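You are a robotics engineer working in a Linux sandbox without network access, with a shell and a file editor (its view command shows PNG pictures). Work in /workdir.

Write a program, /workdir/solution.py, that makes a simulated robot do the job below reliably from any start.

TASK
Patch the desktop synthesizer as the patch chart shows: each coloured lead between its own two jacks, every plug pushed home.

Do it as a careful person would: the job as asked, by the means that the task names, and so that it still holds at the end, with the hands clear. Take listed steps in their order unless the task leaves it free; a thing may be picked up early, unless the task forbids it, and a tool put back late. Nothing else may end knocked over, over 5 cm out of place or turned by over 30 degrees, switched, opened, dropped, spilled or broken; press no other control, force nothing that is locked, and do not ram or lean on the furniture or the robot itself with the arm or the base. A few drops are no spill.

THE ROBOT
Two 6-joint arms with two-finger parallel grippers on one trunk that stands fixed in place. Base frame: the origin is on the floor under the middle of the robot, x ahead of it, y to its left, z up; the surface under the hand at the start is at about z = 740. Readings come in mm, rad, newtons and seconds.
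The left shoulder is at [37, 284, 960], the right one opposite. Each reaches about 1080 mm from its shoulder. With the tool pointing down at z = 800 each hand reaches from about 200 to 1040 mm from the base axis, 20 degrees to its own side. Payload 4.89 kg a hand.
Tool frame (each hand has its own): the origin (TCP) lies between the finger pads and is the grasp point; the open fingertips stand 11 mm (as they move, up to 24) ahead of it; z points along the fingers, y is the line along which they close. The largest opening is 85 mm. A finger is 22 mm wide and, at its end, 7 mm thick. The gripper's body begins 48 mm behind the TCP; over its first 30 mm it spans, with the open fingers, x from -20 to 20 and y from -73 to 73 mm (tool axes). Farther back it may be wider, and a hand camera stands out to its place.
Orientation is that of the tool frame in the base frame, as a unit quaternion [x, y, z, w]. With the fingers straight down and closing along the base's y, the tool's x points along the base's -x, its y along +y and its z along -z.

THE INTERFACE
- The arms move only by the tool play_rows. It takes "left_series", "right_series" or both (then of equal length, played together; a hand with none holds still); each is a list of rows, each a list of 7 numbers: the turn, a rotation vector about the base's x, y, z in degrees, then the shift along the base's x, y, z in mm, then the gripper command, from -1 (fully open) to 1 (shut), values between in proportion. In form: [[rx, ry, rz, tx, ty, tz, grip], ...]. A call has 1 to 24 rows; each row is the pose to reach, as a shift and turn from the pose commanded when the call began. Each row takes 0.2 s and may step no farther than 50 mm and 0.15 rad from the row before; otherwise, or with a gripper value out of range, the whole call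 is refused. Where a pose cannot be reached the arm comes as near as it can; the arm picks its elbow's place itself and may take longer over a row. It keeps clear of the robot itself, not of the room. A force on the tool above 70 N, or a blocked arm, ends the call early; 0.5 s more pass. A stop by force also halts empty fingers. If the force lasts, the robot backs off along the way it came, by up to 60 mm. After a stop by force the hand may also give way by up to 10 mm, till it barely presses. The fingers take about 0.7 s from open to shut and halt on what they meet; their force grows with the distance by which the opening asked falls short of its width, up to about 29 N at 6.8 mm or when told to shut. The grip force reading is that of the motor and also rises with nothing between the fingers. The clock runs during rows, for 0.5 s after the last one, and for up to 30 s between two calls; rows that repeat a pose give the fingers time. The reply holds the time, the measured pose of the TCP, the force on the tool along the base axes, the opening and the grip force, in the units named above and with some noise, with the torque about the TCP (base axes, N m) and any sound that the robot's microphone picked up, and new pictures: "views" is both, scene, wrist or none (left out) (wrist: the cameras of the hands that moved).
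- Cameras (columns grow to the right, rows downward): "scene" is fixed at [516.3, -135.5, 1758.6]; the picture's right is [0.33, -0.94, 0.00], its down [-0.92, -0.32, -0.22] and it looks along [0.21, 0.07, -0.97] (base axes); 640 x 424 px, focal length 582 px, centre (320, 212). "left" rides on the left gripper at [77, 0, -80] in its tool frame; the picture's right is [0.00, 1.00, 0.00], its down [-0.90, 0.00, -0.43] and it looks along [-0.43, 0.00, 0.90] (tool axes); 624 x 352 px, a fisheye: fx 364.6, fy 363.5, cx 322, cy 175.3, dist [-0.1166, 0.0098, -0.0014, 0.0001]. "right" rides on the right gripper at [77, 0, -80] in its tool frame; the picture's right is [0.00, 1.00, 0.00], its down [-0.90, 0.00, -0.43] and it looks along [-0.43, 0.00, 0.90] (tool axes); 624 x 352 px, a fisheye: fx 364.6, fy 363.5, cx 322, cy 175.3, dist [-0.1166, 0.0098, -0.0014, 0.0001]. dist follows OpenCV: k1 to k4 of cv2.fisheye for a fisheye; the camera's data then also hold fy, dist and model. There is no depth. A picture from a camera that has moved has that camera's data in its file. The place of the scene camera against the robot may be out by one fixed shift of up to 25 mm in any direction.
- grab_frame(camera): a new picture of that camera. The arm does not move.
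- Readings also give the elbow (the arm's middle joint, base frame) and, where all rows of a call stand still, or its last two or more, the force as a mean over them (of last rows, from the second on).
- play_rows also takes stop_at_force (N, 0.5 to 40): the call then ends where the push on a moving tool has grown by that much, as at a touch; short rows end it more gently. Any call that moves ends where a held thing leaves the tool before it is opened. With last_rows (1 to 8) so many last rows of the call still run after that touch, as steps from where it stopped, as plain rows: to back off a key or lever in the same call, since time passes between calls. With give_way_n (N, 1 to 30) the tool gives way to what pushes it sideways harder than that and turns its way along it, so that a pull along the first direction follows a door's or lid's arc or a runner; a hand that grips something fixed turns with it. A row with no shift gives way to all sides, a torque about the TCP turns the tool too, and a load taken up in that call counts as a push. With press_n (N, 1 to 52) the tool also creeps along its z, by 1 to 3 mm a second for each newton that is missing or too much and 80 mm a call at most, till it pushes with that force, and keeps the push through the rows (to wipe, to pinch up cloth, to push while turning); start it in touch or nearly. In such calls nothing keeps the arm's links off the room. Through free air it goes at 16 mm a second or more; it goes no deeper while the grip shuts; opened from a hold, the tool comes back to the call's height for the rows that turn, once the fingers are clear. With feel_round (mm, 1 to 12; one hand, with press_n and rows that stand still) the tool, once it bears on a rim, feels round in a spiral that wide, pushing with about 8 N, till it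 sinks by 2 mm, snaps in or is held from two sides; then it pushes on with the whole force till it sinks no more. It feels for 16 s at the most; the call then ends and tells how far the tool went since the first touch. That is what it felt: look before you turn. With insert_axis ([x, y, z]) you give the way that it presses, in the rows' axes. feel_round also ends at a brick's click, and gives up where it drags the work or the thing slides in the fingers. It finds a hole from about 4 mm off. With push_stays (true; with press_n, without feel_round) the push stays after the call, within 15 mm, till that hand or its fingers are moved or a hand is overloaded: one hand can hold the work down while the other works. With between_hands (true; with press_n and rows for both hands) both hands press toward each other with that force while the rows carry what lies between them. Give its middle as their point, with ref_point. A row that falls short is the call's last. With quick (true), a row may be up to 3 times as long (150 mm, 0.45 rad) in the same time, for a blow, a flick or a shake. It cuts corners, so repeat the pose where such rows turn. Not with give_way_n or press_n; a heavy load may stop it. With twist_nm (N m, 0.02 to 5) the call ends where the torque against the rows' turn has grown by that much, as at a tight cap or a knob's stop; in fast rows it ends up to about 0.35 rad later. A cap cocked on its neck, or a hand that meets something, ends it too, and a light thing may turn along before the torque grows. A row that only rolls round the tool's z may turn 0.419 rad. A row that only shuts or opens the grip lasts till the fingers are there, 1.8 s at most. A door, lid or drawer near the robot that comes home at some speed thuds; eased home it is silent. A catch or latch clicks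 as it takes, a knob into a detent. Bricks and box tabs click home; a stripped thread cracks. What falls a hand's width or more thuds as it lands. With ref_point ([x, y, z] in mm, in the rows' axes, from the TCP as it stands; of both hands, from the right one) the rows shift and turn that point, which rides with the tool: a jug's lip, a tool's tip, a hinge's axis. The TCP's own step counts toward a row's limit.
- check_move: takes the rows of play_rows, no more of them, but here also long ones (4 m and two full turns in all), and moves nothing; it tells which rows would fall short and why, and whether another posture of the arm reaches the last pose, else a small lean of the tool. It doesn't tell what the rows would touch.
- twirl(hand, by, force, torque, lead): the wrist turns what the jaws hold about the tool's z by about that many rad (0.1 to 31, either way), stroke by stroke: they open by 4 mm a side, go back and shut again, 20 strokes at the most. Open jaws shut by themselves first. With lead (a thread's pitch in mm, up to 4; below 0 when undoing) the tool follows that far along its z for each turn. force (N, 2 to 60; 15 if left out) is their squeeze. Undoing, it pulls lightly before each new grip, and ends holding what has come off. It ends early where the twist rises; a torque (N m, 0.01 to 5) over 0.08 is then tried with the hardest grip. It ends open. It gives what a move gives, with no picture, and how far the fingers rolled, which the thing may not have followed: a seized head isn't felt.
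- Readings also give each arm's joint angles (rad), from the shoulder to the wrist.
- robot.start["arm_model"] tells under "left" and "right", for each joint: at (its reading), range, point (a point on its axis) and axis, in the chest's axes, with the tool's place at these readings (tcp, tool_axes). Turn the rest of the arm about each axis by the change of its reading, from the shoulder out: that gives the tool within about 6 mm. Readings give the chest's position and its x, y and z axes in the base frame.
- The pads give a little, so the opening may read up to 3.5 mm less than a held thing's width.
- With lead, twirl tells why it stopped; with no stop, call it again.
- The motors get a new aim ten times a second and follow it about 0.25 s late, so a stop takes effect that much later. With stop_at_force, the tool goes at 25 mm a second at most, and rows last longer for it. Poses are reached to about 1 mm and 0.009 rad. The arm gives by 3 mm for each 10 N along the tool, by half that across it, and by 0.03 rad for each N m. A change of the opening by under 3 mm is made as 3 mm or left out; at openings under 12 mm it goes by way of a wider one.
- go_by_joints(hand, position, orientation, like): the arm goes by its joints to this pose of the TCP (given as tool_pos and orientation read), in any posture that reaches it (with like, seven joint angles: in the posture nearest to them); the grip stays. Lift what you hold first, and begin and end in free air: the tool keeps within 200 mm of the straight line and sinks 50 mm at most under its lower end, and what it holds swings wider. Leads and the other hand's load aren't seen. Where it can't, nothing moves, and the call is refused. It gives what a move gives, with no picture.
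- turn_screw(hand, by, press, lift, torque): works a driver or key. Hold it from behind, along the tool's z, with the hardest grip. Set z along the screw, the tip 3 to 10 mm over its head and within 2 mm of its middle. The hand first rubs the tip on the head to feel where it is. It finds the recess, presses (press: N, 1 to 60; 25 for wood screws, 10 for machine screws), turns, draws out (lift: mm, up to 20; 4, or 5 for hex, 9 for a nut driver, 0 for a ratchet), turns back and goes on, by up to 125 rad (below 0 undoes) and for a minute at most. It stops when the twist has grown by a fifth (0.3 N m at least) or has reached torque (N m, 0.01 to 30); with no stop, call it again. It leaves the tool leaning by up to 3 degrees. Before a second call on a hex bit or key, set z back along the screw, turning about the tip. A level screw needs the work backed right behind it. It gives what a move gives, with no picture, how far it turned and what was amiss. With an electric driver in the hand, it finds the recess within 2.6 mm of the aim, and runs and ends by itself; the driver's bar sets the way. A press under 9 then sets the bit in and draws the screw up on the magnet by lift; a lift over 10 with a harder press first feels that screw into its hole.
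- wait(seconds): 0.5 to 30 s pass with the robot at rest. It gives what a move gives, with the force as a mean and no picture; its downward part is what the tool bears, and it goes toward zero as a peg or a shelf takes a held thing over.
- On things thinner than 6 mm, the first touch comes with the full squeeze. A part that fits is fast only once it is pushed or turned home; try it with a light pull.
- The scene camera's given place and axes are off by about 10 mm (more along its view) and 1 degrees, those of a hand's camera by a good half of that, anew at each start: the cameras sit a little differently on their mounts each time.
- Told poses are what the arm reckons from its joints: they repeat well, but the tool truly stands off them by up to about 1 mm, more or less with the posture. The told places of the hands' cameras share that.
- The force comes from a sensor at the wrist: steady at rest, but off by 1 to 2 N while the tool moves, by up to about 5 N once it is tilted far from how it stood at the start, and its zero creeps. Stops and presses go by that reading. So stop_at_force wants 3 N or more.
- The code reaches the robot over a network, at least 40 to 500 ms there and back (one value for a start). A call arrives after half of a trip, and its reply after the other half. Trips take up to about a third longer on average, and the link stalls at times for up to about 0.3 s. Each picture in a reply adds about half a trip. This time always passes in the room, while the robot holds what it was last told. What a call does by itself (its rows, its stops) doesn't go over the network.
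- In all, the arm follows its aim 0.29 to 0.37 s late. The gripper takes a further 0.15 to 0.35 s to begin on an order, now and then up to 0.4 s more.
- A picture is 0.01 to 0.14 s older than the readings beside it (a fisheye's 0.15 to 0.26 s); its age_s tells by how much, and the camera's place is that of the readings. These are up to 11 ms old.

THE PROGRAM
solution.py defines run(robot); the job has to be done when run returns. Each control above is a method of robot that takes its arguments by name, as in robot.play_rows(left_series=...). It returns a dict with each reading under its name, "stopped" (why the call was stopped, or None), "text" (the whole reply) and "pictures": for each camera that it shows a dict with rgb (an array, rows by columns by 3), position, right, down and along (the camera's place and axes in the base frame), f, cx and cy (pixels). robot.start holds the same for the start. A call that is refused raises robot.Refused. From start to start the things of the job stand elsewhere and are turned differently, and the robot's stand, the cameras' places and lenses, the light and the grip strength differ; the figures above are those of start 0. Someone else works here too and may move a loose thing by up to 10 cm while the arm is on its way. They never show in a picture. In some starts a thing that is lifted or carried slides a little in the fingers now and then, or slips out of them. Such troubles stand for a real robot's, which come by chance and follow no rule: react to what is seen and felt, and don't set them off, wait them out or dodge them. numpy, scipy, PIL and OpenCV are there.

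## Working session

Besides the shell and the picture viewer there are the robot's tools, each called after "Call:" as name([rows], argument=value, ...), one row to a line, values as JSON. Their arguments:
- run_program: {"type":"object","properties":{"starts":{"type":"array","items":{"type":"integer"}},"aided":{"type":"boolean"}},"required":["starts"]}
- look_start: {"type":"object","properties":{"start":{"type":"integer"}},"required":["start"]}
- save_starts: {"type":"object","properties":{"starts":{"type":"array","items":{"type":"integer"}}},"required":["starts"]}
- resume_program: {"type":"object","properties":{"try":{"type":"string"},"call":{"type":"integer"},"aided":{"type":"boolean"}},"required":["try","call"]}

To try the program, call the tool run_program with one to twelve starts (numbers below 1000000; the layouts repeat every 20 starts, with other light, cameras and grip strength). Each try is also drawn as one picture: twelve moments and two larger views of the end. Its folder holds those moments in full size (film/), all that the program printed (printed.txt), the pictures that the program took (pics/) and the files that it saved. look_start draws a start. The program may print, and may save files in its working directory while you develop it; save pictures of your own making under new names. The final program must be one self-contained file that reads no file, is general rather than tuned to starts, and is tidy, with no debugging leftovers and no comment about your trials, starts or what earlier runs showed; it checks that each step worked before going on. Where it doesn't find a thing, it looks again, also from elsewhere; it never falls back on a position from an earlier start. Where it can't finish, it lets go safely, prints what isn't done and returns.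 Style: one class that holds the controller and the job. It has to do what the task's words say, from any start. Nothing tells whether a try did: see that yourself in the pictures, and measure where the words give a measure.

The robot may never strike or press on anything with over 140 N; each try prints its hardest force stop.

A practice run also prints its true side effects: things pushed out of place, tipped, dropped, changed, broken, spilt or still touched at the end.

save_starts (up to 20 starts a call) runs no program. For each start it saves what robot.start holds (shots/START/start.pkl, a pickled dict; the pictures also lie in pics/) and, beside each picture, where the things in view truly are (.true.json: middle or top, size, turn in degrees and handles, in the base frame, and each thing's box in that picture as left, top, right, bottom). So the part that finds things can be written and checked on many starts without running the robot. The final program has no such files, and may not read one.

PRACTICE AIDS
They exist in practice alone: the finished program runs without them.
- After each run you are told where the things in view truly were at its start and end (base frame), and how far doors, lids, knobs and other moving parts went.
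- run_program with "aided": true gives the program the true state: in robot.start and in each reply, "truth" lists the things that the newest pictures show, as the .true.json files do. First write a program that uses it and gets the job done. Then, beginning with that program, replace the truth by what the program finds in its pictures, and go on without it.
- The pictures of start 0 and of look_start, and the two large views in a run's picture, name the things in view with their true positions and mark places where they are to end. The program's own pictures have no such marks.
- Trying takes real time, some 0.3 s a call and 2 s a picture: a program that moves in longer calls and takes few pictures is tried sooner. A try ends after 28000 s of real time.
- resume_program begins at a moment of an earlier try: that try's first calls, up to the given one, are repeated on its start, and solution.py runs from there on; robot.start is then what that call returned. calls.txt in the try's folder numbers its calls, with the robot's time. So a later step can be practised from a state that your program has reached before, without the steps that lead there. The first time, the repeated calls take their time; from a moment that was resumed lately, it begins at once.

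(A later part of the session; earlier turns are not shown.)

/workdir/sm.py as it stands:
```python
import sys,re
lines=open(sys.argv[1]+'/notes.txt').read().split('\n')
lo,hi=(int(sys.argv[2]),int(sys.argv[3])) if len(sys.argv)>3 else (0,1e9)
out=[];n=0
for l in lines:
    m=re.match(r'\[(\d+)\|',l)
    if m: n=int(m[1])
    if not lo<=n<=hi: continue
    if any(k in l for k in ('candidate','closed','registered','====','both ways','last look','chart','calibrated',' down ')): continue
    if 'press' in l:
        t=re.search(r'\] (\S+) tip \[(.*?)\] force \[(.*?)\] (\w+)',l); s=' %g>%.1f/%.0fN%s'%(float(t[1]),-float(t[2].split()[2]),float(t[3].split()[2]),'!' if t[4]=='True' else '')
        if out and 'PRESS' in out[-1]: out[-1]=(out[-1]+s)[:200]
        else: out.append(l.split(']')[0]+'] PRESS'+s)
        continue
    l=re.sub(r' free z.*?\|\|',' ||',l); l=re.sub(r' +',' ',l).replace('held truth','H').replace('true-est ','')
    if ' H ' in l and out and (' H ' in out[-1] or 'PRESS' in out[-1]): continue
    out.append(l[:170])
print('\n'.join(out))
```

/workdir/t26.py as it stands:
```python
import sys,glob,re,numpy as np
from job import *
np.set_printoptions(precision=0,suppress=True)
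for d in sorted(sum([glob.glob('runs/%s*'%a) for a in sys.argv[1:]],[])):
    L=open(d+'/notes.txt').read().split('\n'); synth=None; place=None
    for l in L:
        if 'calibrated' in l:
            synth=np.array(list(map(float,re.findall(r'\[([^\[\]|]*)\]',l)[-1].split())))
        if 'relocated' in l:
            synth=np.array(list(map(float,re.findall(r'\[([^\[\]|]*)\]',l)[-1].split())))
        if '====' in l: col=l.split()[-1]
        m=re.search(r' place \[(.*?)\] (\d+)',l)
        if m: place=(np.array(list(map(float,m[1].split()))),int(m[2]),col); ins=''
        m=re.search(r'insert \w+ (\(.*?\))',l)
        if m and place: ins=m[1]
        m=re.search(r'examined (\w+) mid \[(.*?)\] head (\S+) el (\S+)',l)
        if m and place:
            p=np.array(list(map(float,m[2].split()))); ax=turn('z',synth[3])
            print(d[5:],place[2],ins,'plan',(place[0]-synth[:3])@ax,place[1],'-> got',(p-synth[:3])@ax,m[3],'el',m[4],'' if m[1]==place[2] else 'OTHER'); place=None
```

```bash
cd /workdir && sed -n 740,1040p p1_job.py; cat p2_dev.py; cat tmp/ed.py; cat mk.sh
```

```text
        def misfit(x):
            return np.concatenate([(project(view, mouths[index] + x) - pixels).ravel(), x * [0.2, 0.2, 0.5]])

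        fit = least_squares(misfit, np.zeros(3), loss="soft_l1", f_scale=0.5)
        self.note("registered", index, fit.x, fit.fun)
        return mouths[jack] + fit.x

    def approach(self, hand, colour, jack):
        """Bring the held plug above a jack; gives the site: the jack's mouth, the hand's heading and its idle force."""
        hold = self.hold[hand]
        yaw = self.plan_insertion(hand, jack, hold)
        if yaw is None:
            raise RuntimeError(f"the {hand} hand can't bring the {colour} plug to its jack")
        self.note("insert", colour, JACKS[jack], "yaw", yaw)
        site = SimpleNamespace(hand=hand, hold=hold, axes=turn("z", yaw), mouth=jack_points(self.synth)[jack])
        steep = hold_on_plug(max(np.degrees(np.arcsin(hold.pin[2])), 39), 5)
        self.travel(hand, tool_pose(steep, site.mouth + (PIN + 32) * UP, -UP, site.axes[:, 1]), 30, rest=2, picture=True)
        view = self.view(hand, 150)
        hold.shoulder[1] = finger_offset(view, *self.pose(hand))
        site.mouth = self.register(view, jack)
        self.glide(hand, pin_pose(site, -14), 10, rest=2)
        site.unloaded = self.force(hand)
        site.mouth += (self.aim[hand][0] - self.pose(hand)[0]) * LEVEL
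        return site

    def press(self, site, goal, offset=(0, 0)):
        """Aim the pin's tip at a depth; tells the depth reached, the force, and whether the plug snapped in."""
        heard = self.glide(site.hand, pin_pose(site, goal, offset), 4, rest=2)
        tcp, axes = self.pose(site.hand)
        tip = tcp + axes @ (site.hold.shoulder + PIN * site.hold.pin)
        self.note("  press", np.array([*offset, 0.0]), goal, "tip", [0, 0, tip[2] - site.mouth[2]], "force", (self.force(site.hand) - site.unloaded) @ site.axes, "snap" in heard)
        return site.mouth[2] - tip[2], self.force(site.hand) - site.unloaded, "snap" in heard

    def feel_panel(self, site):
        """Learn how far the pin stands out of the fingers by touching the panel on both sides of the hole."""
        if not self.grips_plug(site.hand) or self.press(site, -4)[1][2] > 3:
            return False
        depths = []
        for offset in ((0, -4.5), (0, 4.5)):
            self.glide(site.hand, pin_pose(site, -4, offset), 5)
            depths.append(self.press(site, 4, offset)[0])
            self.glide(site.hand, pin_pose(site, -4, offset), 5)
        site.hold.shoulder -= max(depths) * site.hold.pin
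        self.note("  felt", depths)
        return True

    def sweep(self, site, heading):
        """Lift the pin off all cables, set it down beside the jack, and stroke over the panel to push them away."""
        hand, boxes = site.hand, self.room() + self.standing_plugs()
        rays = []
        for way in circle(6) @ turn("z", heading).T:
            ray = [pin_pose(site, -1, by * way[:2]) for by in range(0, 46, 5)]
            spare = np.array(self.margins(hand, ray, 2 * PLUG_RADIUS, boxes))
            rays.append(ray[:np.cumprod(np.all(spare >= np.minimum(spare[:, :1], 3) - 1, 0)).sum()])
        self.note("  sweep", heading, [5 * len(ray) - 5 for ray in rays])
        first = max(rays, key=lambda ray: min(len(ray), 7))
        tcp, axes = first[-1]
        self.shift(hand, 60 * UP, 10)
        self.glide(hand, (tcp + 60 * UP, axes), 10)
        self.glide(hand, (tcp, axes), 5, stop_at_force=8)
        self.play(hand, first[::-1] + [pose for ray in rays if ray is not first for pose in ray + ray[::-1]], stop_at_force=8)

    def find_hole(self, site):
        """Peck round the jack till the pin sinks in; gives the depth at which the panel was last felt, or None."""
        rim = 0
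        for offset in PECKS:
            self.glide(site.hand, pin_pose(site, rim - 3, offset), 4)
            depth = self.press(site, rim + 7, offset)[0]
            if depth > rim + 3:
                site.mouth += site.axes[:, :2] @ offset
                return rim
            rim = depth
            self.glide(site.hand, pin_pose(site, rim - 3, offset), 6)
            if rim > 3.5:
                break
        return None

    def push(self, site, rim):
        """Press on by stages, giving way to the side; tells the depth reached and whether the plug is home.

        Under a hard push the plug slides in the fingers: then the depth counts only after a leap through the catch.
        """
        depth = rim
        for goal in rim + np.array([7.5, 11, 14.5, 20.5, 23, 25.5, 28, 30.5]):
            for _ in range(3):
                before = depth
                depth, force, snapped = self.press(site, goal)
                if snapped:
                    self.note("seat")
                    depth, force, _ = self.press(site, goal)
                    return depth, depth > PIN - 0.8 and (force[2] < 15.5 or depth - before > 3.3)
                if length(force[:2]) < 1.2:
                    break
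                site.mouth += np.clip(force * LEVEL / 2.5, -1.5, 1.5)
            if force[2] > 13 and not 5.5 < depth - rim < 11.3:
                break
        return depth, False

    def regrip(self, site, depth):
        """Let the plug straighten in its hole, and take it again with the fingertips well behind its shoulder."""
        self.glide(site.hand, pin_pose(site, depth), 6)
        self.set_fingers(site.hand, LOOSE)
        site.hold.shoulder += (3.5 - (site.hold.shoulder - [FINGER_HALF, 0, FINGER_TIP]) @ site.hold.pin) * site.hold.pin
        self.glide(site.hand, pin_pose(site, depth), 4)
        self.set_fingers(site.hand, SHUT)

    def insert(self, hand, colour, jack):
        """Push the held plug home. Where it stops short, as on a cable, pull it out, sweep round the jack and retry."""
        site = self.approach(hand, colour, jack)
        for heading in SWEEPS:
            if not self.feel_panel(site):
                break
            if heading:
                self.sweep(site, heading)
            rim = self.find_hole(site)
            if rim is None and not heading:
                self.glide(hand, pin_pose(site, -12), 4)
                continue
            if rim is None:
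                break
            depth, home = self.push(site, rim)
            self.note("  pushed", depth, home)
            if depth < rim + 5.5:
                break
            if home or heading == SWEEPS[-1]:
                self.press(site, depth + 13)
                self.note("seat")
                self.glide(hand, pin_pose(site, depth + 1), 6, rest=1)
                self.plugged.add(jack)
                self.proud[jack] = not home
                return self.let_go(hand)
            self.regrip(site, depth)
            self.glide(hand, pin_pose(site, -12), 4, rest=2)
        self.shift(hand, 40 * UP, 8)
        raise RuntimeError(f"the {colour} plug didn't go into its jack")

    # The job

    def next_jack(self, colour, plug, besides=None):
        """Of a lead's free jacks, the one that lies least past the panel's middle, else in the far row, else nearer."""
        side, mouths = SIDE[self.nearer_hand(plug.middle)], jack_points(self.synth)
        free = [jack for jack in self.patch[colour] if jack not in self.plugged and jack != besides]
        return min(free, key=lambda jack: (max(-side * JACK_AT[jack, 1], 0), JACKS[jack][1], length(mouths[jack] - plug.middle)))

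    def dragged(self, plug, jack):
        """Where a plug will lie once the lead's other end has been taken to the jack."""
        mouth = jack_points(self.synth)[jack]
        away = (plug.middle - mouth) * LEVEL
        return plug_at(plug.shoulder - max(length(away) - TETHER, 0) * unit(away), plug.pin)

    def pick(self, colour, plugs):
        """The loose plug that is best to take, as seen closely, with its grasp and the views; None if none can be."""
        jack = self.next_jack(colour, plugs[0])
        options = [(plug, self.choose_grasp(HANDS, plug, jack)) for plug in plugs]
        for plug, grasp in sorted(options, key=lambda o: o[1].cost - 30 * o[0].score if o[1] else np.inf):
            hand = grasp.hand if grasp else self.nearer_hand(plug.middle)
            plug, views = self.examine(hand, colour, plug)
            grasp, other = (self.choose_grasp([which], plug, jack) for which in (hand, OTHER[hand]))
            if other and (not grasp or other.direct > grasp.direct):
                plug, views = self.examine(other.hand, colour, plug)
                grasp = self.choose_grasp([other.hand], plug, jack)
            if grasp:
                return plug, grasp, views
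        return None

    def unplug(self, colour):
        """Pull a lead's seated plug out again, from above, to get at its other end; gives the hand and the jack."""
        jack = self.seated(colour)[0]
        plug = plug_at(jack_points(self.synth)[jack], -UP)
        self.plugged.remove(jack)
        try:
            slants = {hand: self.slants_for(hand, jack, range(40, 91, 10)) for hand in HANDS}
            grasps = [self.plan_grasp(hand, plug, slants[hand], 80) for hand in HANDS if slants[hand]]
            grasp = min(filter(None, grasps), key=lambda grasp: grasp.cost, default=None)
            if not grasp:
                raise RuntimeError(f"neither {colour} plug can be grasped")
            self.take(grasp, colour, plug, [])
        finally:
            if not any(self.hold.values()):
                self.plugged.add(jack)
        return grasp.hand, jack

    def advance(self, colour):
        """Take the next step with a lead: free it, move one of its plugs to a better place, or seat one."""
        self.desk_views = []
        self.anchor = next((jack_points(self.synth)[jack] + (BODY + BOOT) * UP for jack in self.seated(colour)), None)
        plugs = self.search(colour)
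        if self.free_from_foot(colour):
            return
        picked = self.pick(colour, plugs) if plugs else None
        if picked:
            plug, grasp, views = picked
            hand, jack = grasp.hand, self.next_jack(colour, plug)
            others = [other for other in plugs if length(other.middle - plug.middle) > 11][-1:]
            self.taken_from = plug
            self.take(grasp, colour, plug, views)
            if not grasp.direct:
                self.lay_down(hand, colour, plug)
                self.lying[colour] += others
                return
            self.lying[colour] = [self.dragged(other, jack) for other in others]
            if self.seated(colour):
                self.swing_behind(hand, plug, jack)
            else:
                drawn = self.draw_out(hand, plug, [plug] + others)
                if drawn or not others or wall_distance(self.synth, self.lying[colour][0].middle) < 60:
                    self.lay_out(hand, colour, (others + [plug])[0], jack)
        elif self.seated(colour):
            self.taken_from = plug_at(self.beside_synth(self.nearer_hand(jack_points(self.synth)[self.seated(colour)[0]])), -UP)
            hand, jack = self.unplug(colour)
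            self.anchor = None
            self.lay_out(hand, colour, (plugs + [self.taken_from])[0], jack)
        else:
            raise RuntimeError(f"no {colour} plug can be {'grasped' if plugs else 'found'}")
        self.insert(hand, colour, jack)

    def recover(self, colour):
        """After a failed step: lay down what a hand still holds, get clear, and make sure of the synthesizer."""
        for hand in HANDS:
            if self.hold[hand] is not None and self.readings[hand + "_opening"] > 2:
                if not self.attempt(self.lay_down, hand, colour, self.taken_from) and self.hold[hand] is not None:
                    self.attempt(self.put_back, hand)
            self.hold[hand] = None
            if self.opening[hand] == SHUT:
                self.set_fingers(hand, NARROW)
            self.withdraw(hand)
            if self.pose(hand)[0][2] < self.synth[2] + 60:
                self.shift(hand, 50 * UP, 15)
        self.look_at_synth(self.nearer_hand(self.synth[:3] * [1, -1, 1]))

    def inspect(self):
        """Look into the jacks from three sides, and forget every plug whose jack is seen bare."""
        hand = "left" if self.synth[1] > 0 else "right"
        self.attempt(self.look_at_synth, hand)
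        axes = turn("z", self.synth[3])
        views = [self.look(hand, self.jack_field(), 260, axes @ [-0.7, y, 0.65], self.synth[3]) for y in (-0.5, 0, 0.5)]
        bare = np.concatenate([jack_sightings(view, self.synth, 4, 0.78)[0] for view in views])
        self.note("inspected", sorted(self.plugged), np.bincount(bare, minlength=14))
        self.plugged -= {jack for jack in self.plugged if np.sum(bare == jack) >= 2}

    def survey(self):
        self.synth = self.locate_synth()
        for hand in HANDS:
            self.calibrate_camera(hand)
            if self.chart is None:
                self.study_chart(hand)
        if self.chart is None:
            raise RuntimeError("the chart couldn't be read")
        self.first_place = self.synth[:3]
        for place in map(self.beside_synth, HANDS[::-1]):
            views = self.overview(place)
            for colour in COLOURS:
                self.lying[colour] = max(self.lying[colour], self.loose_plugs(views, colour, place, (230, 260)), key=credit)
        self.note("surveyed", {colour: [plug.middle.round() for plug in plugs] for colour, plugs in self.lying.items()})

    def order(self):
        """The order of the leads in which the fewest plugs come to stand before a jack that is still to be filled."""
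        def blocked(order):
            return sum(JACKS[front] == (JACKS[behind][0], 1) for first, later in combinations(order, 2)
                       for front, behind in product(self.patch[first], self.patch[later]))

        return min(permutations(COLOURS), key=blocked)

    def attempt(self, step, *arguments):
        try:
            step(*arguments)
        except Exception as trouble:
            print(f"Trouble: {trouble}.")
            return False
        return True

    def unfinished(self):
        return [colour for colour in COLOURS if not self.patch or len(self.seated(colour)) < 2]

    def work(self):
        if self.attempt(self.survey) or self.attempt(self.survey):
            for colour in COLOURS:
                if not self.attempt(self.free_from_foot, colour):
                    self.attempt(self.recover, colour)
            for _ in range(3):
                for colour, _ in product(self.order(), range(8)):
                    if colour in self.unfinished() and not self.attempt(self.advance, colour):
                        self.attempt(self.recover, colour)
                self.attempt(self.inspect)
                if not self.unfinished():
                    break
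            for hand in HANDS:
                self.attempt(self.park, hand)
        left = [colour for colour in COLOURS if colour in self.unfinished() or any(map(self.proud.get, self.patch[colour]))]
        print(f"Not done: not both plugs are home in {', '.join(left)}." if left else "All leads are patched.")


def run(robot):
    Patcher(robot).work()


# ---- development hooks ----
import pickle, time, traceback, os
LIMIT=12
np.set_printoptions(precision=2, suppress=True, linewidth=200)
def fmt(w):
    if isinstance(w, SimpleNamespace):
        if hasattr(w,'score'): return 'mid %s head %.0f el %.1f sc %.2f %s'%(w.middle.round(1),np.degrees(np.arctan2(w.pin[1],w.pin[0]))%360,np.degrees(np.arcsin(w.pin[2])),w.score,w.scores)+(' free z %.1f el %.1f sc %.2f'%(w.free.middle[2],np.degrees(np.arcsin(w.free.pin[2])),w.free.score) if hasattr(w,'free') else '')
        if hasattr(w,'slant'): return '%s slant %s depth %s side_z %.2f cost %.1f'%(w.hand,w.slant,w.depth,w.side[2],w.cost)
        if hasattr(w,'shoulder'): return 'hold %s %.1f'%(w.shoulder.round(1),np.degrees(np.arctan2(w.pin[2],w.pin[0])))
    if isinstance(w,list): return str(np.array(w))
    if isinstance(w,(float,np.floating)): return '%.2f'%w
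    return str(w)
class Spy:
    def __init__(s,r): s.r=r; s.start=r.start; s.Refused=r.Refused; s.n=0; s.truth={}; s.clock=0
    def __getattr__(s,name):
        def call(**k):
            rep=getattr(s.r,name)(**k); s.n+=1; s.clock=rep.get('clock',s.clock)
            if rep.get('truth') is not None: s.truth=rep['truth']
            return rep
        return call
class Dev(Patcher):
    def __init__(s,robot):
        super().__init__(Spy(robot)); s.f=open('notes.txt','w'); s.nv=0; os.makedirs('views',exist_ok=True)
    def note(s,*words):
        if words[0]=='seat' and s.robot.truth:
            h=[h for h in HANDS if s.hold[h]][0]; s.robot.grab_frame(camera=h); T=[x for x in s.robot.truth if 'plug' in x['name']]
            if T: x=min(T,key=lambda x:length(x['centre']-s.pose(h)[0])); words=('  seat z',x['centre'][2],'tilt',x['tilt'])
        t='[%d|%.0f|v%d] '%(s.robot.n,s.robot.clock,s.nv)+' '.join(map(fmt,words))
        p=[w for w in words if isinstance(w,SimpleNamespace) and hasattr(w,'score')]
        T=[x for x in s.robot.truth if 'plug' in x['name']]
        if p and T:
            c=p[0].shoulder-10*p[0].pin; x=min(T,key=lambda x:length(x['centre']-c)); e=c-x['centre']
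            t+=' || %s along %.1f side %.1f z %.1f tilt %s'%(x['name'][:3],e@p[0].pin,np.cross(p[0].pin,e)[2],e[2],x['tilt'])
        s.f.write(t+'\n'); s.f.flush()
    def view(s,hand,distance):
        v=super().view(hand,distance); s.nv+=1
        d=SimpleNamespace(**{k:x for k,x in vars(v).items() if k!='told'}); d.hand=hand; d.tool=s.pose(hand); d.truth=s.robot.truth; d.hold=s.hold[hand]; d.synth=s.synth; d.call=s.robot.n; d.opening=s.readings[hand+'_opening']; d.plugged=set(s.plugged); d.chart=s.chart
        pickle.dump(d,open('views/%03d.pkl'%s.nv,'wb')); return v
    def attempt(s,step,*a):
        try: step(*a)
        except KeyboardInterrupt: raise
        except Exception as e:
            if not isinstance(e,RuntimeError): s.note(traceback.format_exc())
            s.note('TROUBLE',step.__name__,e); s.troubles=getattr(s,'troubles',0)+1; print(str(e)[:50])
            if s.troubles>=LIMIT: raise KeyboardInterrupt('too many')
            return False
        return True
    def play(s,hand,poses,rest=0,picture=False,**o):
        try: r=super().play(hand,poses,rest,picture,**o)
        except RuntimeError as e: s.note('PLAY',e); raise
        if picture and s.hold[hand] is not None:
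            T=[x for x in s.robot.truth if 'plug' in x['name']]; tcp,ax=s.pose(hand); h=s.hold[hand]
            if T:
                c=tcp+ax@(h.shoulder-10*h.pin); x=min(T,key=lambda x:length(x['centre']-c))
                s.note('    held truth',x['name'][:3],'true-est',np.array(x['centre'])-c,'tilt',x['tilt'],'yaw',x['yaw'],'est tilt %.1f'%np.degrees(np.arccos(abs((ax@h.pin)[2]))),'open',s.readings[hand+'_opening'])
        return r
    def advance(s,colour):
        pickle.dump({k:getattr(s,k) for k in ('mount','cast','synth','chart','patch','plugged','lying','first_place','opening')},open('state_%d.pkl'%s.robot.n,'wb'))
        s.note('==== advance',colour)
        return super().advance(colour)
def run(robot):
    d=Dev(robot); t=time.time()
    try: d.work()
    except BaseException: d.note(traceback.format_exc()); print(traceback.format_exc()[-60:])
    print('clock',d.robot.clock,'real',round(time.time()-t))
import re
def sub(path, old, new):
    s=open(path).read(); assert s.count(old)==1,(s.count(old),old[:60]); open(path,'w').write(s.replace(old,new))
def method(name, new, path='p1_job.py', indent='    '):
    s=open(path).read()
    m=re.search(r'^%sdef %s\(.*?(?=^%s(?:def |# )|^\S|\Z)'%(indent,name,indent),s,re.S|re.M) if indent else re.search(r'^def %s\(.*?\n(?=\n\n\S|\Z)'%name,s,re.S|re.M)
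    assert m,name
    tail=re.search(r'\n*$',m[0])[0]
    open(path,'w').write(s[:m.start()]+(new.strip('\n')+tail if new else '')+s[m.end():])
cat p0_head.py p1_job.py > job.py; cat job.py p2_dev.py > solution.py; python3 -c "import solution"
```

```bash
cd /workdir && python3 sm.py runs/025_start69 | head -90; grep -n "" runs/025_start69/notes.txt | awk -F'[][|]' '$2>=280 && $2<=320' | cut -c1-260
```

```text
[2|6|v1] relocated [778.99 21.71 790. -4.26] [783.92 1.22 790. -4.03] 14
[8|25|v6] relocated [786.61 9.74 790.66 -3.13] [780.67 14.88 790.66 -3.66] 14
[18|58|v15] surveyed {'red': [array([ 600., -152., 746.]), array([ 604., -191., 746.])], 'blue': [array([626., 290., 746.]), array([613., 328., 746.])], 'yellow': [array(
[24|83|v20] examined red mid [ 603.9 -190.6 745.9] head 186 el 0.0 sc 0.90 [0.91 0.87] || red along -1.0 side -0.1 z -0.1 tilt 90
[24|83|v20] grasp right slant 45 depth 5 side_z 0.00 cost -7.1
[29|93|v21] draw 169.40 34
[31|102|v21] place [736.26 -77.53 795.91] 150 bare 0.99 rating 0.89 cost 14.80
[31|102|v21] route 0.00 (0, 0)
[39|137|v21] insert red (1, 0) yaw -3.46
[39|137|v21] route 0.00 (0, 0)
[42|153|v21] H red [-1.88 0.15 -2.23] tilt 0 yaw 86.00 est tilt 0.0 open 11.50
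[44|156|v22] PRESS -4>-4.2/-0N 4>-2.2/9N 4>-1.9/9N
[50|164|v22] felt [-2.17 -1.92]
[52|166|v22] PRESS 7>4.1/4N 7.5>4.3/5N 11>7.7/6N 14.5>8.8/10N 14.5>8.8/10N 14.5>8.7/10N 20.5>13.6/10N!
[59|175|v22] seat z 800.00 tilt 0
[60|176|v22] PRESS 20.5>13.6/10N
[60|176|v22] pushed 13.61 True
[61|178|v22] PRESS 26.61>13.6/21N
[62|178|v22] seat z 800.00 tilt 0
[72|209|v27] examined red mid [738.8 -80.3 795.9] head 167 el 0.0 sc 0.87 [0.88 0.84] || red along -0.8 side -0.3 z -0.1 tilt 90
[72|209|v27] grasp right slant 33 depth 5 side_z 0.00 cost -4.5
[77|219|v28] swing [0. 0. 0.]
[77|219|v28] route 0.00 (0, 0)
[81|233|v28] insert red (0, 0) yaw -3.46
[81|233|v28] route 0.00 (0, 0)
[84|245|v28] H red [-1.15 0.81 -2.29] tilt 7 yaw -85.00 est tilt 6.0 open 11.10
[86|248|v29] PRESS -4>-3.7/-0N 4>-1.3/9N 4>-1.6/9N
[92|256|v29] felt [-1.34 -1.6 ]
[94|259|v29] PRESS 7>4.0/5N 7.5>4.5/6N 7.5>4.5/5N 11>7.6/5N 14.5>8.6/9N 20.5>13.6/12N!
[100|266|v29] seat z 800.00 tilt 1
[101|267|v29] PRESS 20.5>13.6/12N
[101|267|v29] pushed 13.64 True
[102|269|v29] PRESS 26.64>13.7/22N
[103|269|v29] seat z 800.00 tilt 1
[116|311|v36] examined blue mid [626. 289.7 745.9] head 199 el 0.0 sc 0.81 [0.82 0.76] || blu along -1.1 side 0.3 z -0.1 tilt 90
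[116|311|v36] grasp left slant 50 depth 5 side_z 0.00 cost -7.8
[121|321|v37] insert blue (3, 0) yaw -3.46
[121|321|v37] route 0.00 (0, 150)
[125|343|v37] H blu [-0.62 -0.66 -0.14] tilt 1 yaw 91.00 est tilt 0.1 open 11.50
[127|346|v38] PRESS -4>-4.0/0N 4>0.2/6N 4>0.3/5N
[133|354|v38] felt [0.22 0.26]
[135|357|v38] PRESS 7>1.2/10N 8.21>4.5/6N 8.71>7.1/4N 8.71>7.1/4N 12.21>8.4/8N 15.71>9.2/12N 15.71>9.2/12N 15.71>9.2/11N 21.71>14.1/14N!
[146|370|v38] seat z 800.00 tilt 1
[147|372|v38] PRESS 21.71>14.1/14N
[147|372|v38] pushed 14.09 True
[148|373|v38] PRESS 27.09>14.2/22N
[149|373|v38] seat z 800.00 tilt 0
[159|403|v43] examined blue mid [609.3 298.6 747.6] head 121 el -4.9 sc 0.81 [0.77 0.82] || blu along 0.0 side -0.4 z 0.4 tilt 85
[159|403|v43] grasp left slant 50 depth 6.5 side_z 0.00 cost -8.5
[165|420|v44] insert blue (0, 1) yaw -3.46
[166|429|v44] route 0.00 (0, 0)
[170|436|v44] H blu [ 0.47 -0.01 -0.23] tilt 0 yaw 80.00 est tilt 0.3 open 11.50
[172|439|v45] PRESS -4>-4.2/-0N 4>0.3/6N 4>0.6/6N
[178|447|v45] felt [0.34 0.63]
[180|450|v45] PRESS 7>0.1/13N 7.05>4.3/5N 7.55>4.6/5N 7.55>4.7/6N 11.05>7.7/6N 14.55>8.7/10N 14.55>8.8/11N 20.55>13.9/13N!
[190|462|v45] seat z 800.00 tilt 0
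[191|464|v45] PRESS 20.55>13.9/13N
[191|464|v45] pushed 13.92 True
[192|465|v45] PRESS 26.92>14.0/22N
[193|465|v45] seat z 800.00 tilt 0
[204|499|v50] examined yellow mid [ 595.4 -295.1 745.9] head 174 el 0.0 sc 0.85 [0.83 0.83] || yel along -1.3 side -1.3 z -0.1 tilt 90
[204|499|v50] grasp right slant 50 depth 5 side_z 0.00 cost -7.8
[209|509|v51] insert yellow (4, 0) yaw -3.46
[209|509|v51] route 0.00 (0, 0)
[213|526|v51] H yel [-1.3 0.53 -2.23] tilt 1 yaw 88.00 est tilt 0.1 open 11.50
[215|530|v52] PRESS -4>-3.8/-0N 4>-2.0/9N 4>-2.0/10N
[221|537|v52] felt [-2. -2.]
[223|540|v52] PRESS 7>4.2/5N 7.5>4.3/5N 11>8.0/6N 11>8.0/6N 14.5>8.9/10N 14.5>9.1/11N 14.5>9.1/10N 20.5>14.2/11N!
[231|550|v52] seat z 800.00 tilt 1
[232|551|v52] PRESS 20.5>14.2/12N
[232|551|v52] pushed 14.23 True
[233|553|v52] PRESS 27.23>14.3/22N
[234|553|v52] seat z 800.00 tilt 0
[244|583|v57] examined yellow mid [ 634.3 -204.9 745.9] head 207 el 0.0 sc 0.84 [0.82 0.82] || yel along -1.9 side -0.4 z -0.1 tilt 90
[244|583|v57] grasp right slant 39 depth 5 side_z 0.00 cost -5.8
[249|594|v58] swing [0. 0. 0.]
[249|594|v58] route 0.00 (0, 0)
[253|612|v58] insert yellow (1, 1) yaw -3.46
[253|612|v58] route 0.00 (1, 0)
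[256|628|v58] H yel [-2.48 0.72 -3.67] tilt 6 yaw -29.00 est tilt 0.1 open 11.10
[258|632|v59] PRESS -4>-3.5/-0N 4>-3.4/11N 4>-3.4/12N
[264|639|v59] felt [-3.38 -3.44]
[266|642|v59] PRESS 7>0.1/12N 7.1>0.2/13N 7.18>4.4/6N 7.68>4.4/5N 7.68>4.5/6N 11.18>7.3/7N 14.68>7.3/13N 14.68>7.3/14N 14.68>7.3/14N 20.68>9.0/20N 23.18>10.0/23N 25.68>14.2/21N!
[282|662|v59] seat z 800.00 tilt 2
[283|663|v59] PRESS 25.68>14.2/21N
[283|663|v59] pushed 14.24 True
[284|665|v59] PRESS 27.24>14.2/23N
[285|665|v59] seat z 800.00 tilt 2
[296|699|v64] examined green mid [688.7 237.2 745.9] head 168 el 0.0 sc 0.87 [0.86 0.86] || gre along -1.8 side -0.0 z -0.1 tilt 90
[296|699|v64] grasp left slant 33 depth 5 side_z 0.00 cost -2.6
232:[280|660|v59]   press [0. 0. 0.] 23.18 tip [  0.     0.   -10.04] force [-0.92 -0.35 22.76] False
233:[281|662|v59]   press [0. 0. 0.] 25.68 tip [  0.     0.   -14.24] force [-1.61  0.15 20.65] True
234:[282|662|v59]   seat z 800.00 tilt 2
235:[283|663|v59]   press [0. 0. 0.] 25.68 tip [  0.     0.   -14.24] force [-1.67  0.16 20.79] False
236:[283|663|v59]   pushed 14.24 True
237:[284|665|v59]   press [0. 0. 0.] 27.24 tip [  0.     0.   -14.18] force [-3.11 -0.65 23.35] False
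238:[285|665|v59]   seat z 800.00 tilt 2
239:[290|680|v59] ==== advance green
240:[294|691|v62]   candidate green mid [689.3 237.6 745.9] head 168 el 0.0 sc 0.83 [0.79 0.79 0.83] free z 746.9 el 5.2 sc 0.84 || gre along -2.3 side -0.5 z -0.1 tilt 90
241:[294|691|v62]   candidate green mid [678.3 215.8 745.9] head 158 el 0.0 sc 0.81 [0.83 0.81 0.73] free z 747.8 el 6.4 sc 0.83 || gre along -2.4 side -0.5 z -0.1 tilt 90
242:[296|699|v64]   both ways mid [688.7 237.2 745.9] head 168 el 0.0 sc 0.87 [0.86 0.86] free z 746.8 el 2.1 sc 0.89 mid [689.9 237.  745.9] head 348 el 0.0 sc 0.68 [0.67 0.66] free z 747.0 el -3.2 sc 0.69 || gre along -1.8 side -0.0 z -0.1 tilt 90
243:[296|699|v64] examined green mid [688.7 237.2 745.9] head 168 el 0.0 sc 0.87 [0.86 0.86] free z 746.8 el 2.1 sc 0.89 || gre along -1.8 side -0.0 z -0.1 tilt 90
244:[296|699|v64] grasp left slant 33 depth 5 side_z 0.00 cost -2.6
245:[298|706|v65] last look green mid [688.5 237.2 745.9] head 168 el 0.0 sc 0.88 [0.85 0.86 0.87] free z 747.0 el 3.6 sc 0.89 || gre along -1.6 side 0.0 z -0.1 tilt 90
246:[300|709|v65] down [0.88 0.11 2.73] [ 2.08 -0.89  4.9 ]
247:[301|710|v65] PLAY a move fell short (stopped in row 1 (left hand): the force on the tool passed its limit at 70 N (the readings are from after the stop); the commanded pose is now the measured one)
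248:[301|710|v65] TROUBLE advance a move fell short (stopped in row 1 (left hand): the force on the tool passed its limit at 70 N (the readings are from after the stop); the commanded pose is now the measured one)
249:[306|729|v66] relocated [786.61   9.59 790.01  -3.46] [786.12   9.4  790.01  -3.36] 8
250:[306|729|v66] ==== advance green
251:[310|740|v69]   candidate green mid [674.9 209.6 748.8] head 161 el 7.1 sc 0.85 [0.83 0.84 0.83] || gre along -1.4 side -0.8 z 3.0 tilt 90
252:[310|740|v69]   candidate green mid [688.5 237.6 745.9] head 164 el 0.0 sc 0.85 [0.82 0.79 0.87] free z 746.8 el 4.0 sc 0.85 || gre along -1.4 side -0.6 z -0.1 tilt 90
253:[312|751|v71]   both ways mid [688.1 236.9 745.9] head 164 el 0.0 sc 0.91 [0.89 0.9 ] free z 746.4 el 1.7 sc 0.92 mid [689.1 236.7 745.9] head 344 el 0.0 sc 0.70 [0.69 0.69] free z 746.7 el -3.2 sc 0.71 || gre along -1.3 side 0.2 z -0.1 tilt 90
254:[312|751|v71] examined green mid [688.1 236.9 745.9] head 164 el 0.0 sc 0.91 [0.89 0.9 ] free z 746.4 el 1.7 sc 0.92 || gre along -1.3 side 0.2 z -0.1 tilt 90
255:[312|751|v71] grasp left slant 33 depth 5 side_z 0.00 cost -2.2
256:[314|757|v72] last look green mid [687.9 237.  745.9] head 164 el 0.0 sc 0.91 [0.88 0.9  0.88] free z 746.4 el 2.0 sc 0.91 || gre along -1.0 side 0.2 z -0.1 tilt 90
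257:[316|760|v72] down [ 0.65 -0.52  1.23] [ 0.93 -0.36  1.63]
258:[317|762|v72] closed 11.50 hold [ 8.5  0.  31.8] 32.9 hold [ 8.9  0.  31.2] 33.0
259:[318|764|v72] draw 141.40 29
260:[320|772|v72] place [617.   199.65 745.9 ] 210 bare 1.00 rating 0.89 cost 19.46
```

```bash
cd /workdir && ls runs/025_start69 runs/025_start69/film; sed -n 292,306p runs/025_start69/calls.txt | cut -c1-300; cat t29.py; cat sm.py
```

```text
runs/025_start69:
calls.txt
film
film.png
notes.txt
pics
printed.txt
solution.py
state_108.pkl
state_154.pkl
state_18.pkl
state_198.pkl
state_239.pkl
state_290.pkl
state_306.pkl
state_356.pkl
state_408.pkl
state_426.pkl
state_443.pkl
state_463.pkl
state_485.pkl
state_533.pkl
state_548.pkl
state_564.pkl
state_588.pkl
state_603.pkl
state_619.pkl
state_635.pkl
state_651.pkl
state_67.pkl
views

runs/025_start69/film:
00_0s.png
01_58s.png
02_120s.png
03_170s.png
04_273s.png
05_435s.png
06_668s.png
07_882s.png
08_1097s.png
09_1289s.png
10_1594s.png
11_1919s.png
292 686.1 s play_rows
293 688.2 s play_rows
294 691.0 s play_rows
295 695.9 s play_rows
296 699.2 s play_rows
297 702.2 s play_rows
298 705.8 s play_rows
299 707.5 s play_rows
300 709.0 s play_rows
301 710.1 s play_rows
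302 711.7 s play_rows
303 720.1 s play_rows
304 722.3 s play_rows
305 724.9 s play_rows
306 728.8 s play_rows
import sys,glob,pickle,numpy as np,cv2
from job import *
# usage: run colour views... : truth history and montage
d='runs/'+sys.argv[1]; col=sys.argv[2]; last=None
for f in sorted(glob.glob(d+'/views/*.pkl')):
    v=pickle.load(open(f,'rb'))
    T=[(tuple(int(c) for c in x['centre'])) for x in v.truth if x['name'].startswith(col)]
    if T and T!=last and (last is None or len(T)>=len(last) or not set(T)<=set(last)): print(f[-7:-4],v.call,T); last=T
ims=[]
for n in sys.argv[3:]:
    v=pickle.load(open(d+'/views/%03d.pkl'%int(n),'rb')); im=v.rgb[...,::-1].copy(); cv2.putText(im,n,(5,20),0,0.6,(0,255,255),2); ims.append(im)
if ims:
    ims+=[ims[0]*0]*(-len(ims)%3)
    cv2.imwrite('tmp/a.png',np.vstack([np.hstack(ims[i:i+3]) for i in range(0,len(ims),3)]))
import sys,re
lines=open(sys.argv[1]+'/notes.txt').read().split('\n')
lo,hi=(int(sys.argv[2]),int(sys.argv[3])) if len(sys.argv)>3 else (0,1e9)
out=[];n=0
for l in lines:
    m=re.match(r'\[(\d+)\|',l)
    if m: n=int(m[1])
    if not lo<=n<=hi: continue
    if any(k in l for k in ('candidate','closed','registered','====','both ways','last look','chart','calibrated',' down ')): continue
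    if 'press' in l:
        t=re.search(r'\] (\S+) tip \[(.*?)\] force \[(.*?)\] (\w+)',l); s=' %g>%.1f/%.0fN%s'%(float(t[1]),-float(t[2].split()[2]),float(t[3].split()[2]),'!' if t[4]=='True' else '')
        if out and 'PRESS' in out[-1]: out[-1]=(out[-1]+s)[:200]
        else: out.append(l.split(']')[0]+'] PRESS'+s)
        continue
    l=re.sub(r' free z.*?\|\|',' ||',l); l=re.sub(r' +',' ',l).replace('held truth','H').replace('true-est ','')
    if ' H ' in l and out and (' H ' in out[-1] or 'PRESS' in out[-1]): continue
    out.append(l[:170])
print('\n'.join(out))
```

```bash
cd /workdir && cat runs/025_start69/printed.txt | cut -c1-200 | tail -30; grep -h " down " runs/025_start*/notes.txt runs/024*/notes.txt runs/023*/notes.txt 2>/dev/null | python3 -c "
import sys,re,numpy as np
R=[]
for l in sys.stdin:
    m=re.findall(r'\[([^\[\]|]*)\]',l)
    if len(m)>=2: R.append([float(x) for x in (m[0]+' '+m[1]).split()])
R=np.array(R); F=np.linalg.norm(R[:,3:],axis=1); print(len(R)); o=np.argsort(-F)[:16]; np.set_printoptions(precision=2,suppress=True); print(np.c_[R[o],F[o]]); print(np.percentile(F,[50,75,90]),np.percentile(R[:,2],[50,75,90]))
"; python3 t29.py 025_start69 green 62 63 64 65 69 72
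```

```text
a move fell short (stopped in row 1 (left hand): t
the left hand can't look at [747. 193. 768.]
the fingers met something beside the white plug
a move fell short (stopped in row 4 (left hand): t
the left hand can't look at [820. 185. 783.]
the left hand can't look at [831. 184. 790.]
the left hand can't look at [830. 186. 799.]
the left hand can't look at [819. 186. 782.]
the left hand can't look at [817. 186. 785.]
the left hand can't look at [819. 185. 783.]
the left hand can't look at [820. 185. 780.]
the left hand can't look at [818. 186. 782.]
^^^^^^^^^^^^^^^^^^^^^^^^^^^^^^^
KeyboardInterrupt: too many

clock 1918.8 real 3370
131
[[ 1.49 -1.19  6.65 -0.04 -0.51 15.13 15.14]
 [ 0.84 -0.45  2.87  0.07  0.04  7.49  7.49]
 [ 0.88  0.11  2.73  2.08 -0.89  4.9   5.4 ]
 [ 1.12 -0.68  1.59  0.75 -1.13  5.16  5.34]
 [ 0.29 -0.34  1.36 -0.99 -0.08  2.8   2.97]
 [ 0.59 -0.09  1.56 -0.59  0.1   2.81  2.87]
 [ 0.    0.08  1.63  1.54  0.44  2.16  2.69]
 [ 0.33 -0.36  1.75  1.09  0.48  2.32  2.61]
 [ 0.08  0.24  0.99  0.87  0.38  2.21  2.41]
 [ 0.65 -0.52  1.23  0.93 -0.36  1.63  1.91]
 [ 0.86  0.53 -0.05  0.28 -0.14 -1.82  1.85]
 [-0.43 -0.01  0.22  0.53 -0.06  1.57  1.66]
 [-0.1  -0.74  0.13 -0.44  0.97  1.09  1.52]
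 [ 0.17 -0.43  0.95  0.27 -0.99  1.11  1.51]
 [ 0.   -0.36  0.29  0.82 -0.1  -1.04  1.33]
 [-0.48 -0.51 -0.27  0.83  0.06 -0.95  1.26]]
[0.66 0.94 1.51] [-0.01  0.25  0.6 ]
001 2 [(790, 192, 742), (693, 263, 746), (675, 227, 746)]
038 125 [(791, 189, 742), (685, 237, 746), (676, 221, 746)]
039 155 [(791, 189, 742), (685, 238, 746), (676, 221, 746)]
045 170 [(790, 187, 742), (685, 238, 746), (674, 217, 746)]
066 306 [(789, 186, 742), (685, 238, 746), (671, 210, 746)]
073 333 [(742, 89, 847), (723, -29, 844), (639, 178, 749)]
074 357 [(744, 91, 829), (724, -29, 800), (636, 181, 749)]
080 375 [(796, -82, 839), (724, -29, 800), (767, -75, 845)]
081 409 [(799, -79, 829), (724, -29, 800), (769, -74, 800)]
```

View /workdir/tmp/a.png

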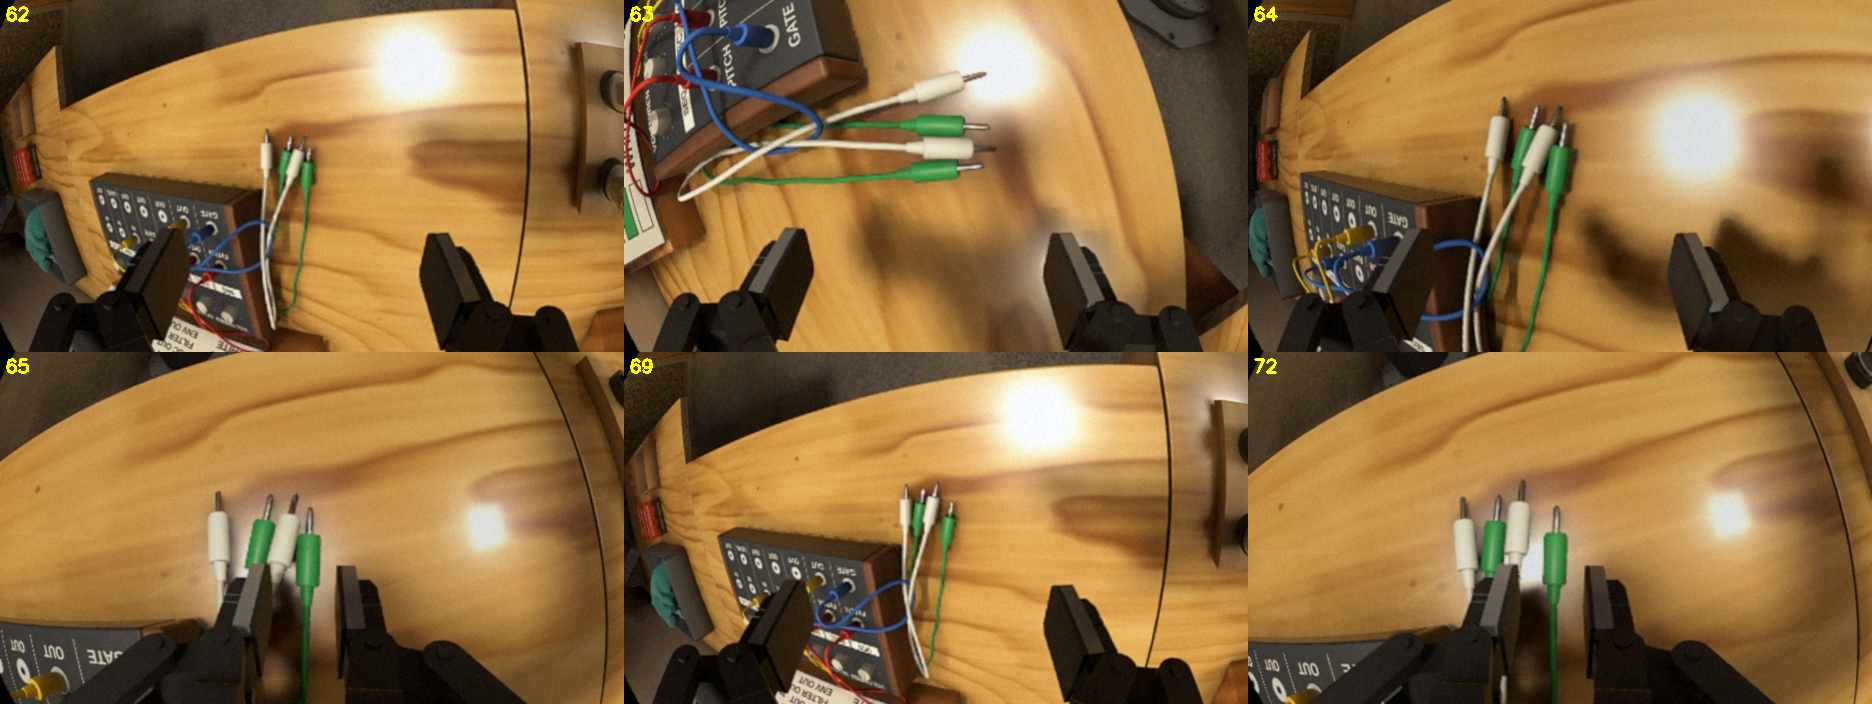

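```bash
cd /workdir && python3 t26.py 025 | cut -c1-200; for s in 64 77 74; do echo == $s; grep -n "TROUBLE" runs/025_start$s/notes.txt | cut -c1-200; done
```

```text
025_start60 red (1, 0) plan [ -45. -105.    6.] 180 -> got [-52. -78.   6.] 230 el 0.0 
025_start60 green (4, 1) plan [ -45. -105.    6.] 150 -> got [ -40. -110.    6.] 226 el 0.0 
025_start62 red (1, 0) plan [ -15. -105.    6.] 150 -> got [  33. -138.    6.] 252 el 0.0 
025_start62 red (1, 0) plan [-15. -45.   6.] 210 -> got [-65. -51.   6.] 221 el 0.0 
025_start62 blue (3, 0) plan [-15. -75.   6.] 150 -> got [-13. -50.   6.] 268 el 0.0 
025_start62 yellow (4, 0) plan [ -60. -285.  -44.] 180 -> got [ -59. -253.  -44.] 241 el 0.0 
025_start62 green (4, 1) plan [ -15. -105.    6.] 150 -> got [ -4. -96.   6.] 255 el 0.0 
025_start64 red (1, 0) plan [ -30. -105.    6.] 120 -> got [-71. -91.   6.] 211 el 0.0 
025_start64 green (4, 1) plan [-120.  255.  -44.] 210 -> got [-83. 209. -39.] 156 el -17.0 
025_start64 white  plan [-120.  240.  -44.] 270 -> got [-124.  239.  -41.] 72 el 0.3 
025_start65 red (1, 0) plan [ -30. -105.    6.] 240 -> got [   1. -175.  -27.] 224 el -53.9 
025_start65 blue  plan [-75. 345. -44.] 150 -> got [-71. 344. -44.] 175 el 0.0 
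025_start65 yellow (4, 0) plan [-105. -270.  -44.] 180 -> got [ -84. -272.  -44.] 198 el 0.0 
025_start65 green (4, 1) plan [-120.  255.  -44.] 210 -> got [ -5. 195. -29.] 125 el -43.7 
025_start65 white  plan [-75. 345. -44.] 150 -> got [-75. 344. -44.] 153 el 0.0 
025_start67 red (1, 0) plan [ -30. -105.    6.] 180 -> got [ -1. -96.   6.] 237 el 0.0 
025_start67 green (4, 1) plan [-165.  180.  -44.] 240 -> got [-142.  165.  -42.] 179 el -9.6 
025_start68 red (1, 0) plan [ -30. -105.    6.] 120 -> got [-51. -83.   6.] 202 el 0.0 
025_start68 green (4, 1) plan [-150. -255.  -44.] 180 -> got [-138. -248.  -44.] 217 el 0.0 
025_start69 red (1, 0) plan [-45. -90.   6.] 150 -> got [-42. -93.   6.] 167 el 0.0 
025_start69 green (4, 1) plan [-180.  180.  -44.] 210 -> got [-156.  162.  -39.] 164 el -21.9 
025_start69 white  plan [-180.  210.  -44.] 210 -> got [ 71. 220. -40.] 159 el 10.4 
025_start69 white  plan [-75. 315. -44.] 150 -> got [-53. 293. -44.] 168 el 0.0 
025_start71 red (1, 0) plan [ -15. -105.    6.] 180 -> got [  13. -106.    6.] 231 el 0.0 
025_start71 yellow (4, 0) plan [ -75. -270.  -44.] 180 -> got [ -70. -246.  -44.] 217 el 0.0 
025_start71 green (4, 1) plan [ -15. -105.    6.] 120 -> got [   3. -107.    6.] 240 el 0.0 
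025_start73 red (1, 0) plan [ -30. -105.    6.] 120 -> got [ -61. -124.    6.] 195 el 0.0 
025_start73 blue  plan [-45. 315. -44.] 150 -> got [-44. 314. -44.] 156 el 0.0 
025_start73 green (4, 1) plan [-150. -255.  -44.] 180 -> got [-129. -228.  -41.] 218 el -14.3 
025_start74 red (1, 0) plan [ -15. -105.    6.] 150 -> got [  27. -137.    6.] 243 el 0.0 
025_start74 red  plan [-15. -45.   6.] 180 -> got [-18. -46.   6.] 216 el 0.0 
025_start74 green (4, 1) plan [ -15. -105.    6.] 150 -> got [  32. -136.    6.] 266 el 0.0 
025_start74 green (5, 0) plan [ -45. -315.  -43.] 240 -> got [ -23. -328.  -42.] 268 el -16.9 
025_start77 red  plan [ -88. -277.  -43.] 150 -> got [ -84. -272.  -43.] 168 el 0.0 
025_start77 red (1, 0) plan [-30. -45.   6.] 150 -> got [-19. -26.   8.] 192 el -5.0 
025_start77 green (4, 1) plan [-180.  180.  -43.] 210 -> got [-150.  170.  -40.] 170 el -15.8 
025_start77 white  plan [-195.  180.  -43.] 120 -> got [-191.  178.  -43.] 118 el 0.0 
025_start78 red (1, 0) plan [ -30. -105.    6.] 120 -> got [ -18. -145.    6.] 175 el 0.0 
025_start78 green (4, 1) plan [-180.  195.  -44.] 210 -> got [-116.  178.  -40.] 171 el -17.2 
== 64
361:[433|1114|v88] TROUBLE advance the white plug didn't go into its jack
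== 77
96:[186|385|v23] TROUBLE advance the red plug didn't go into its jack
== 74
289:[361|924|v79] TROUBLE advance there is no free place for the green plug
290:[361|924|v79] TROUBLE lay_down there is no free place for the green plug
```

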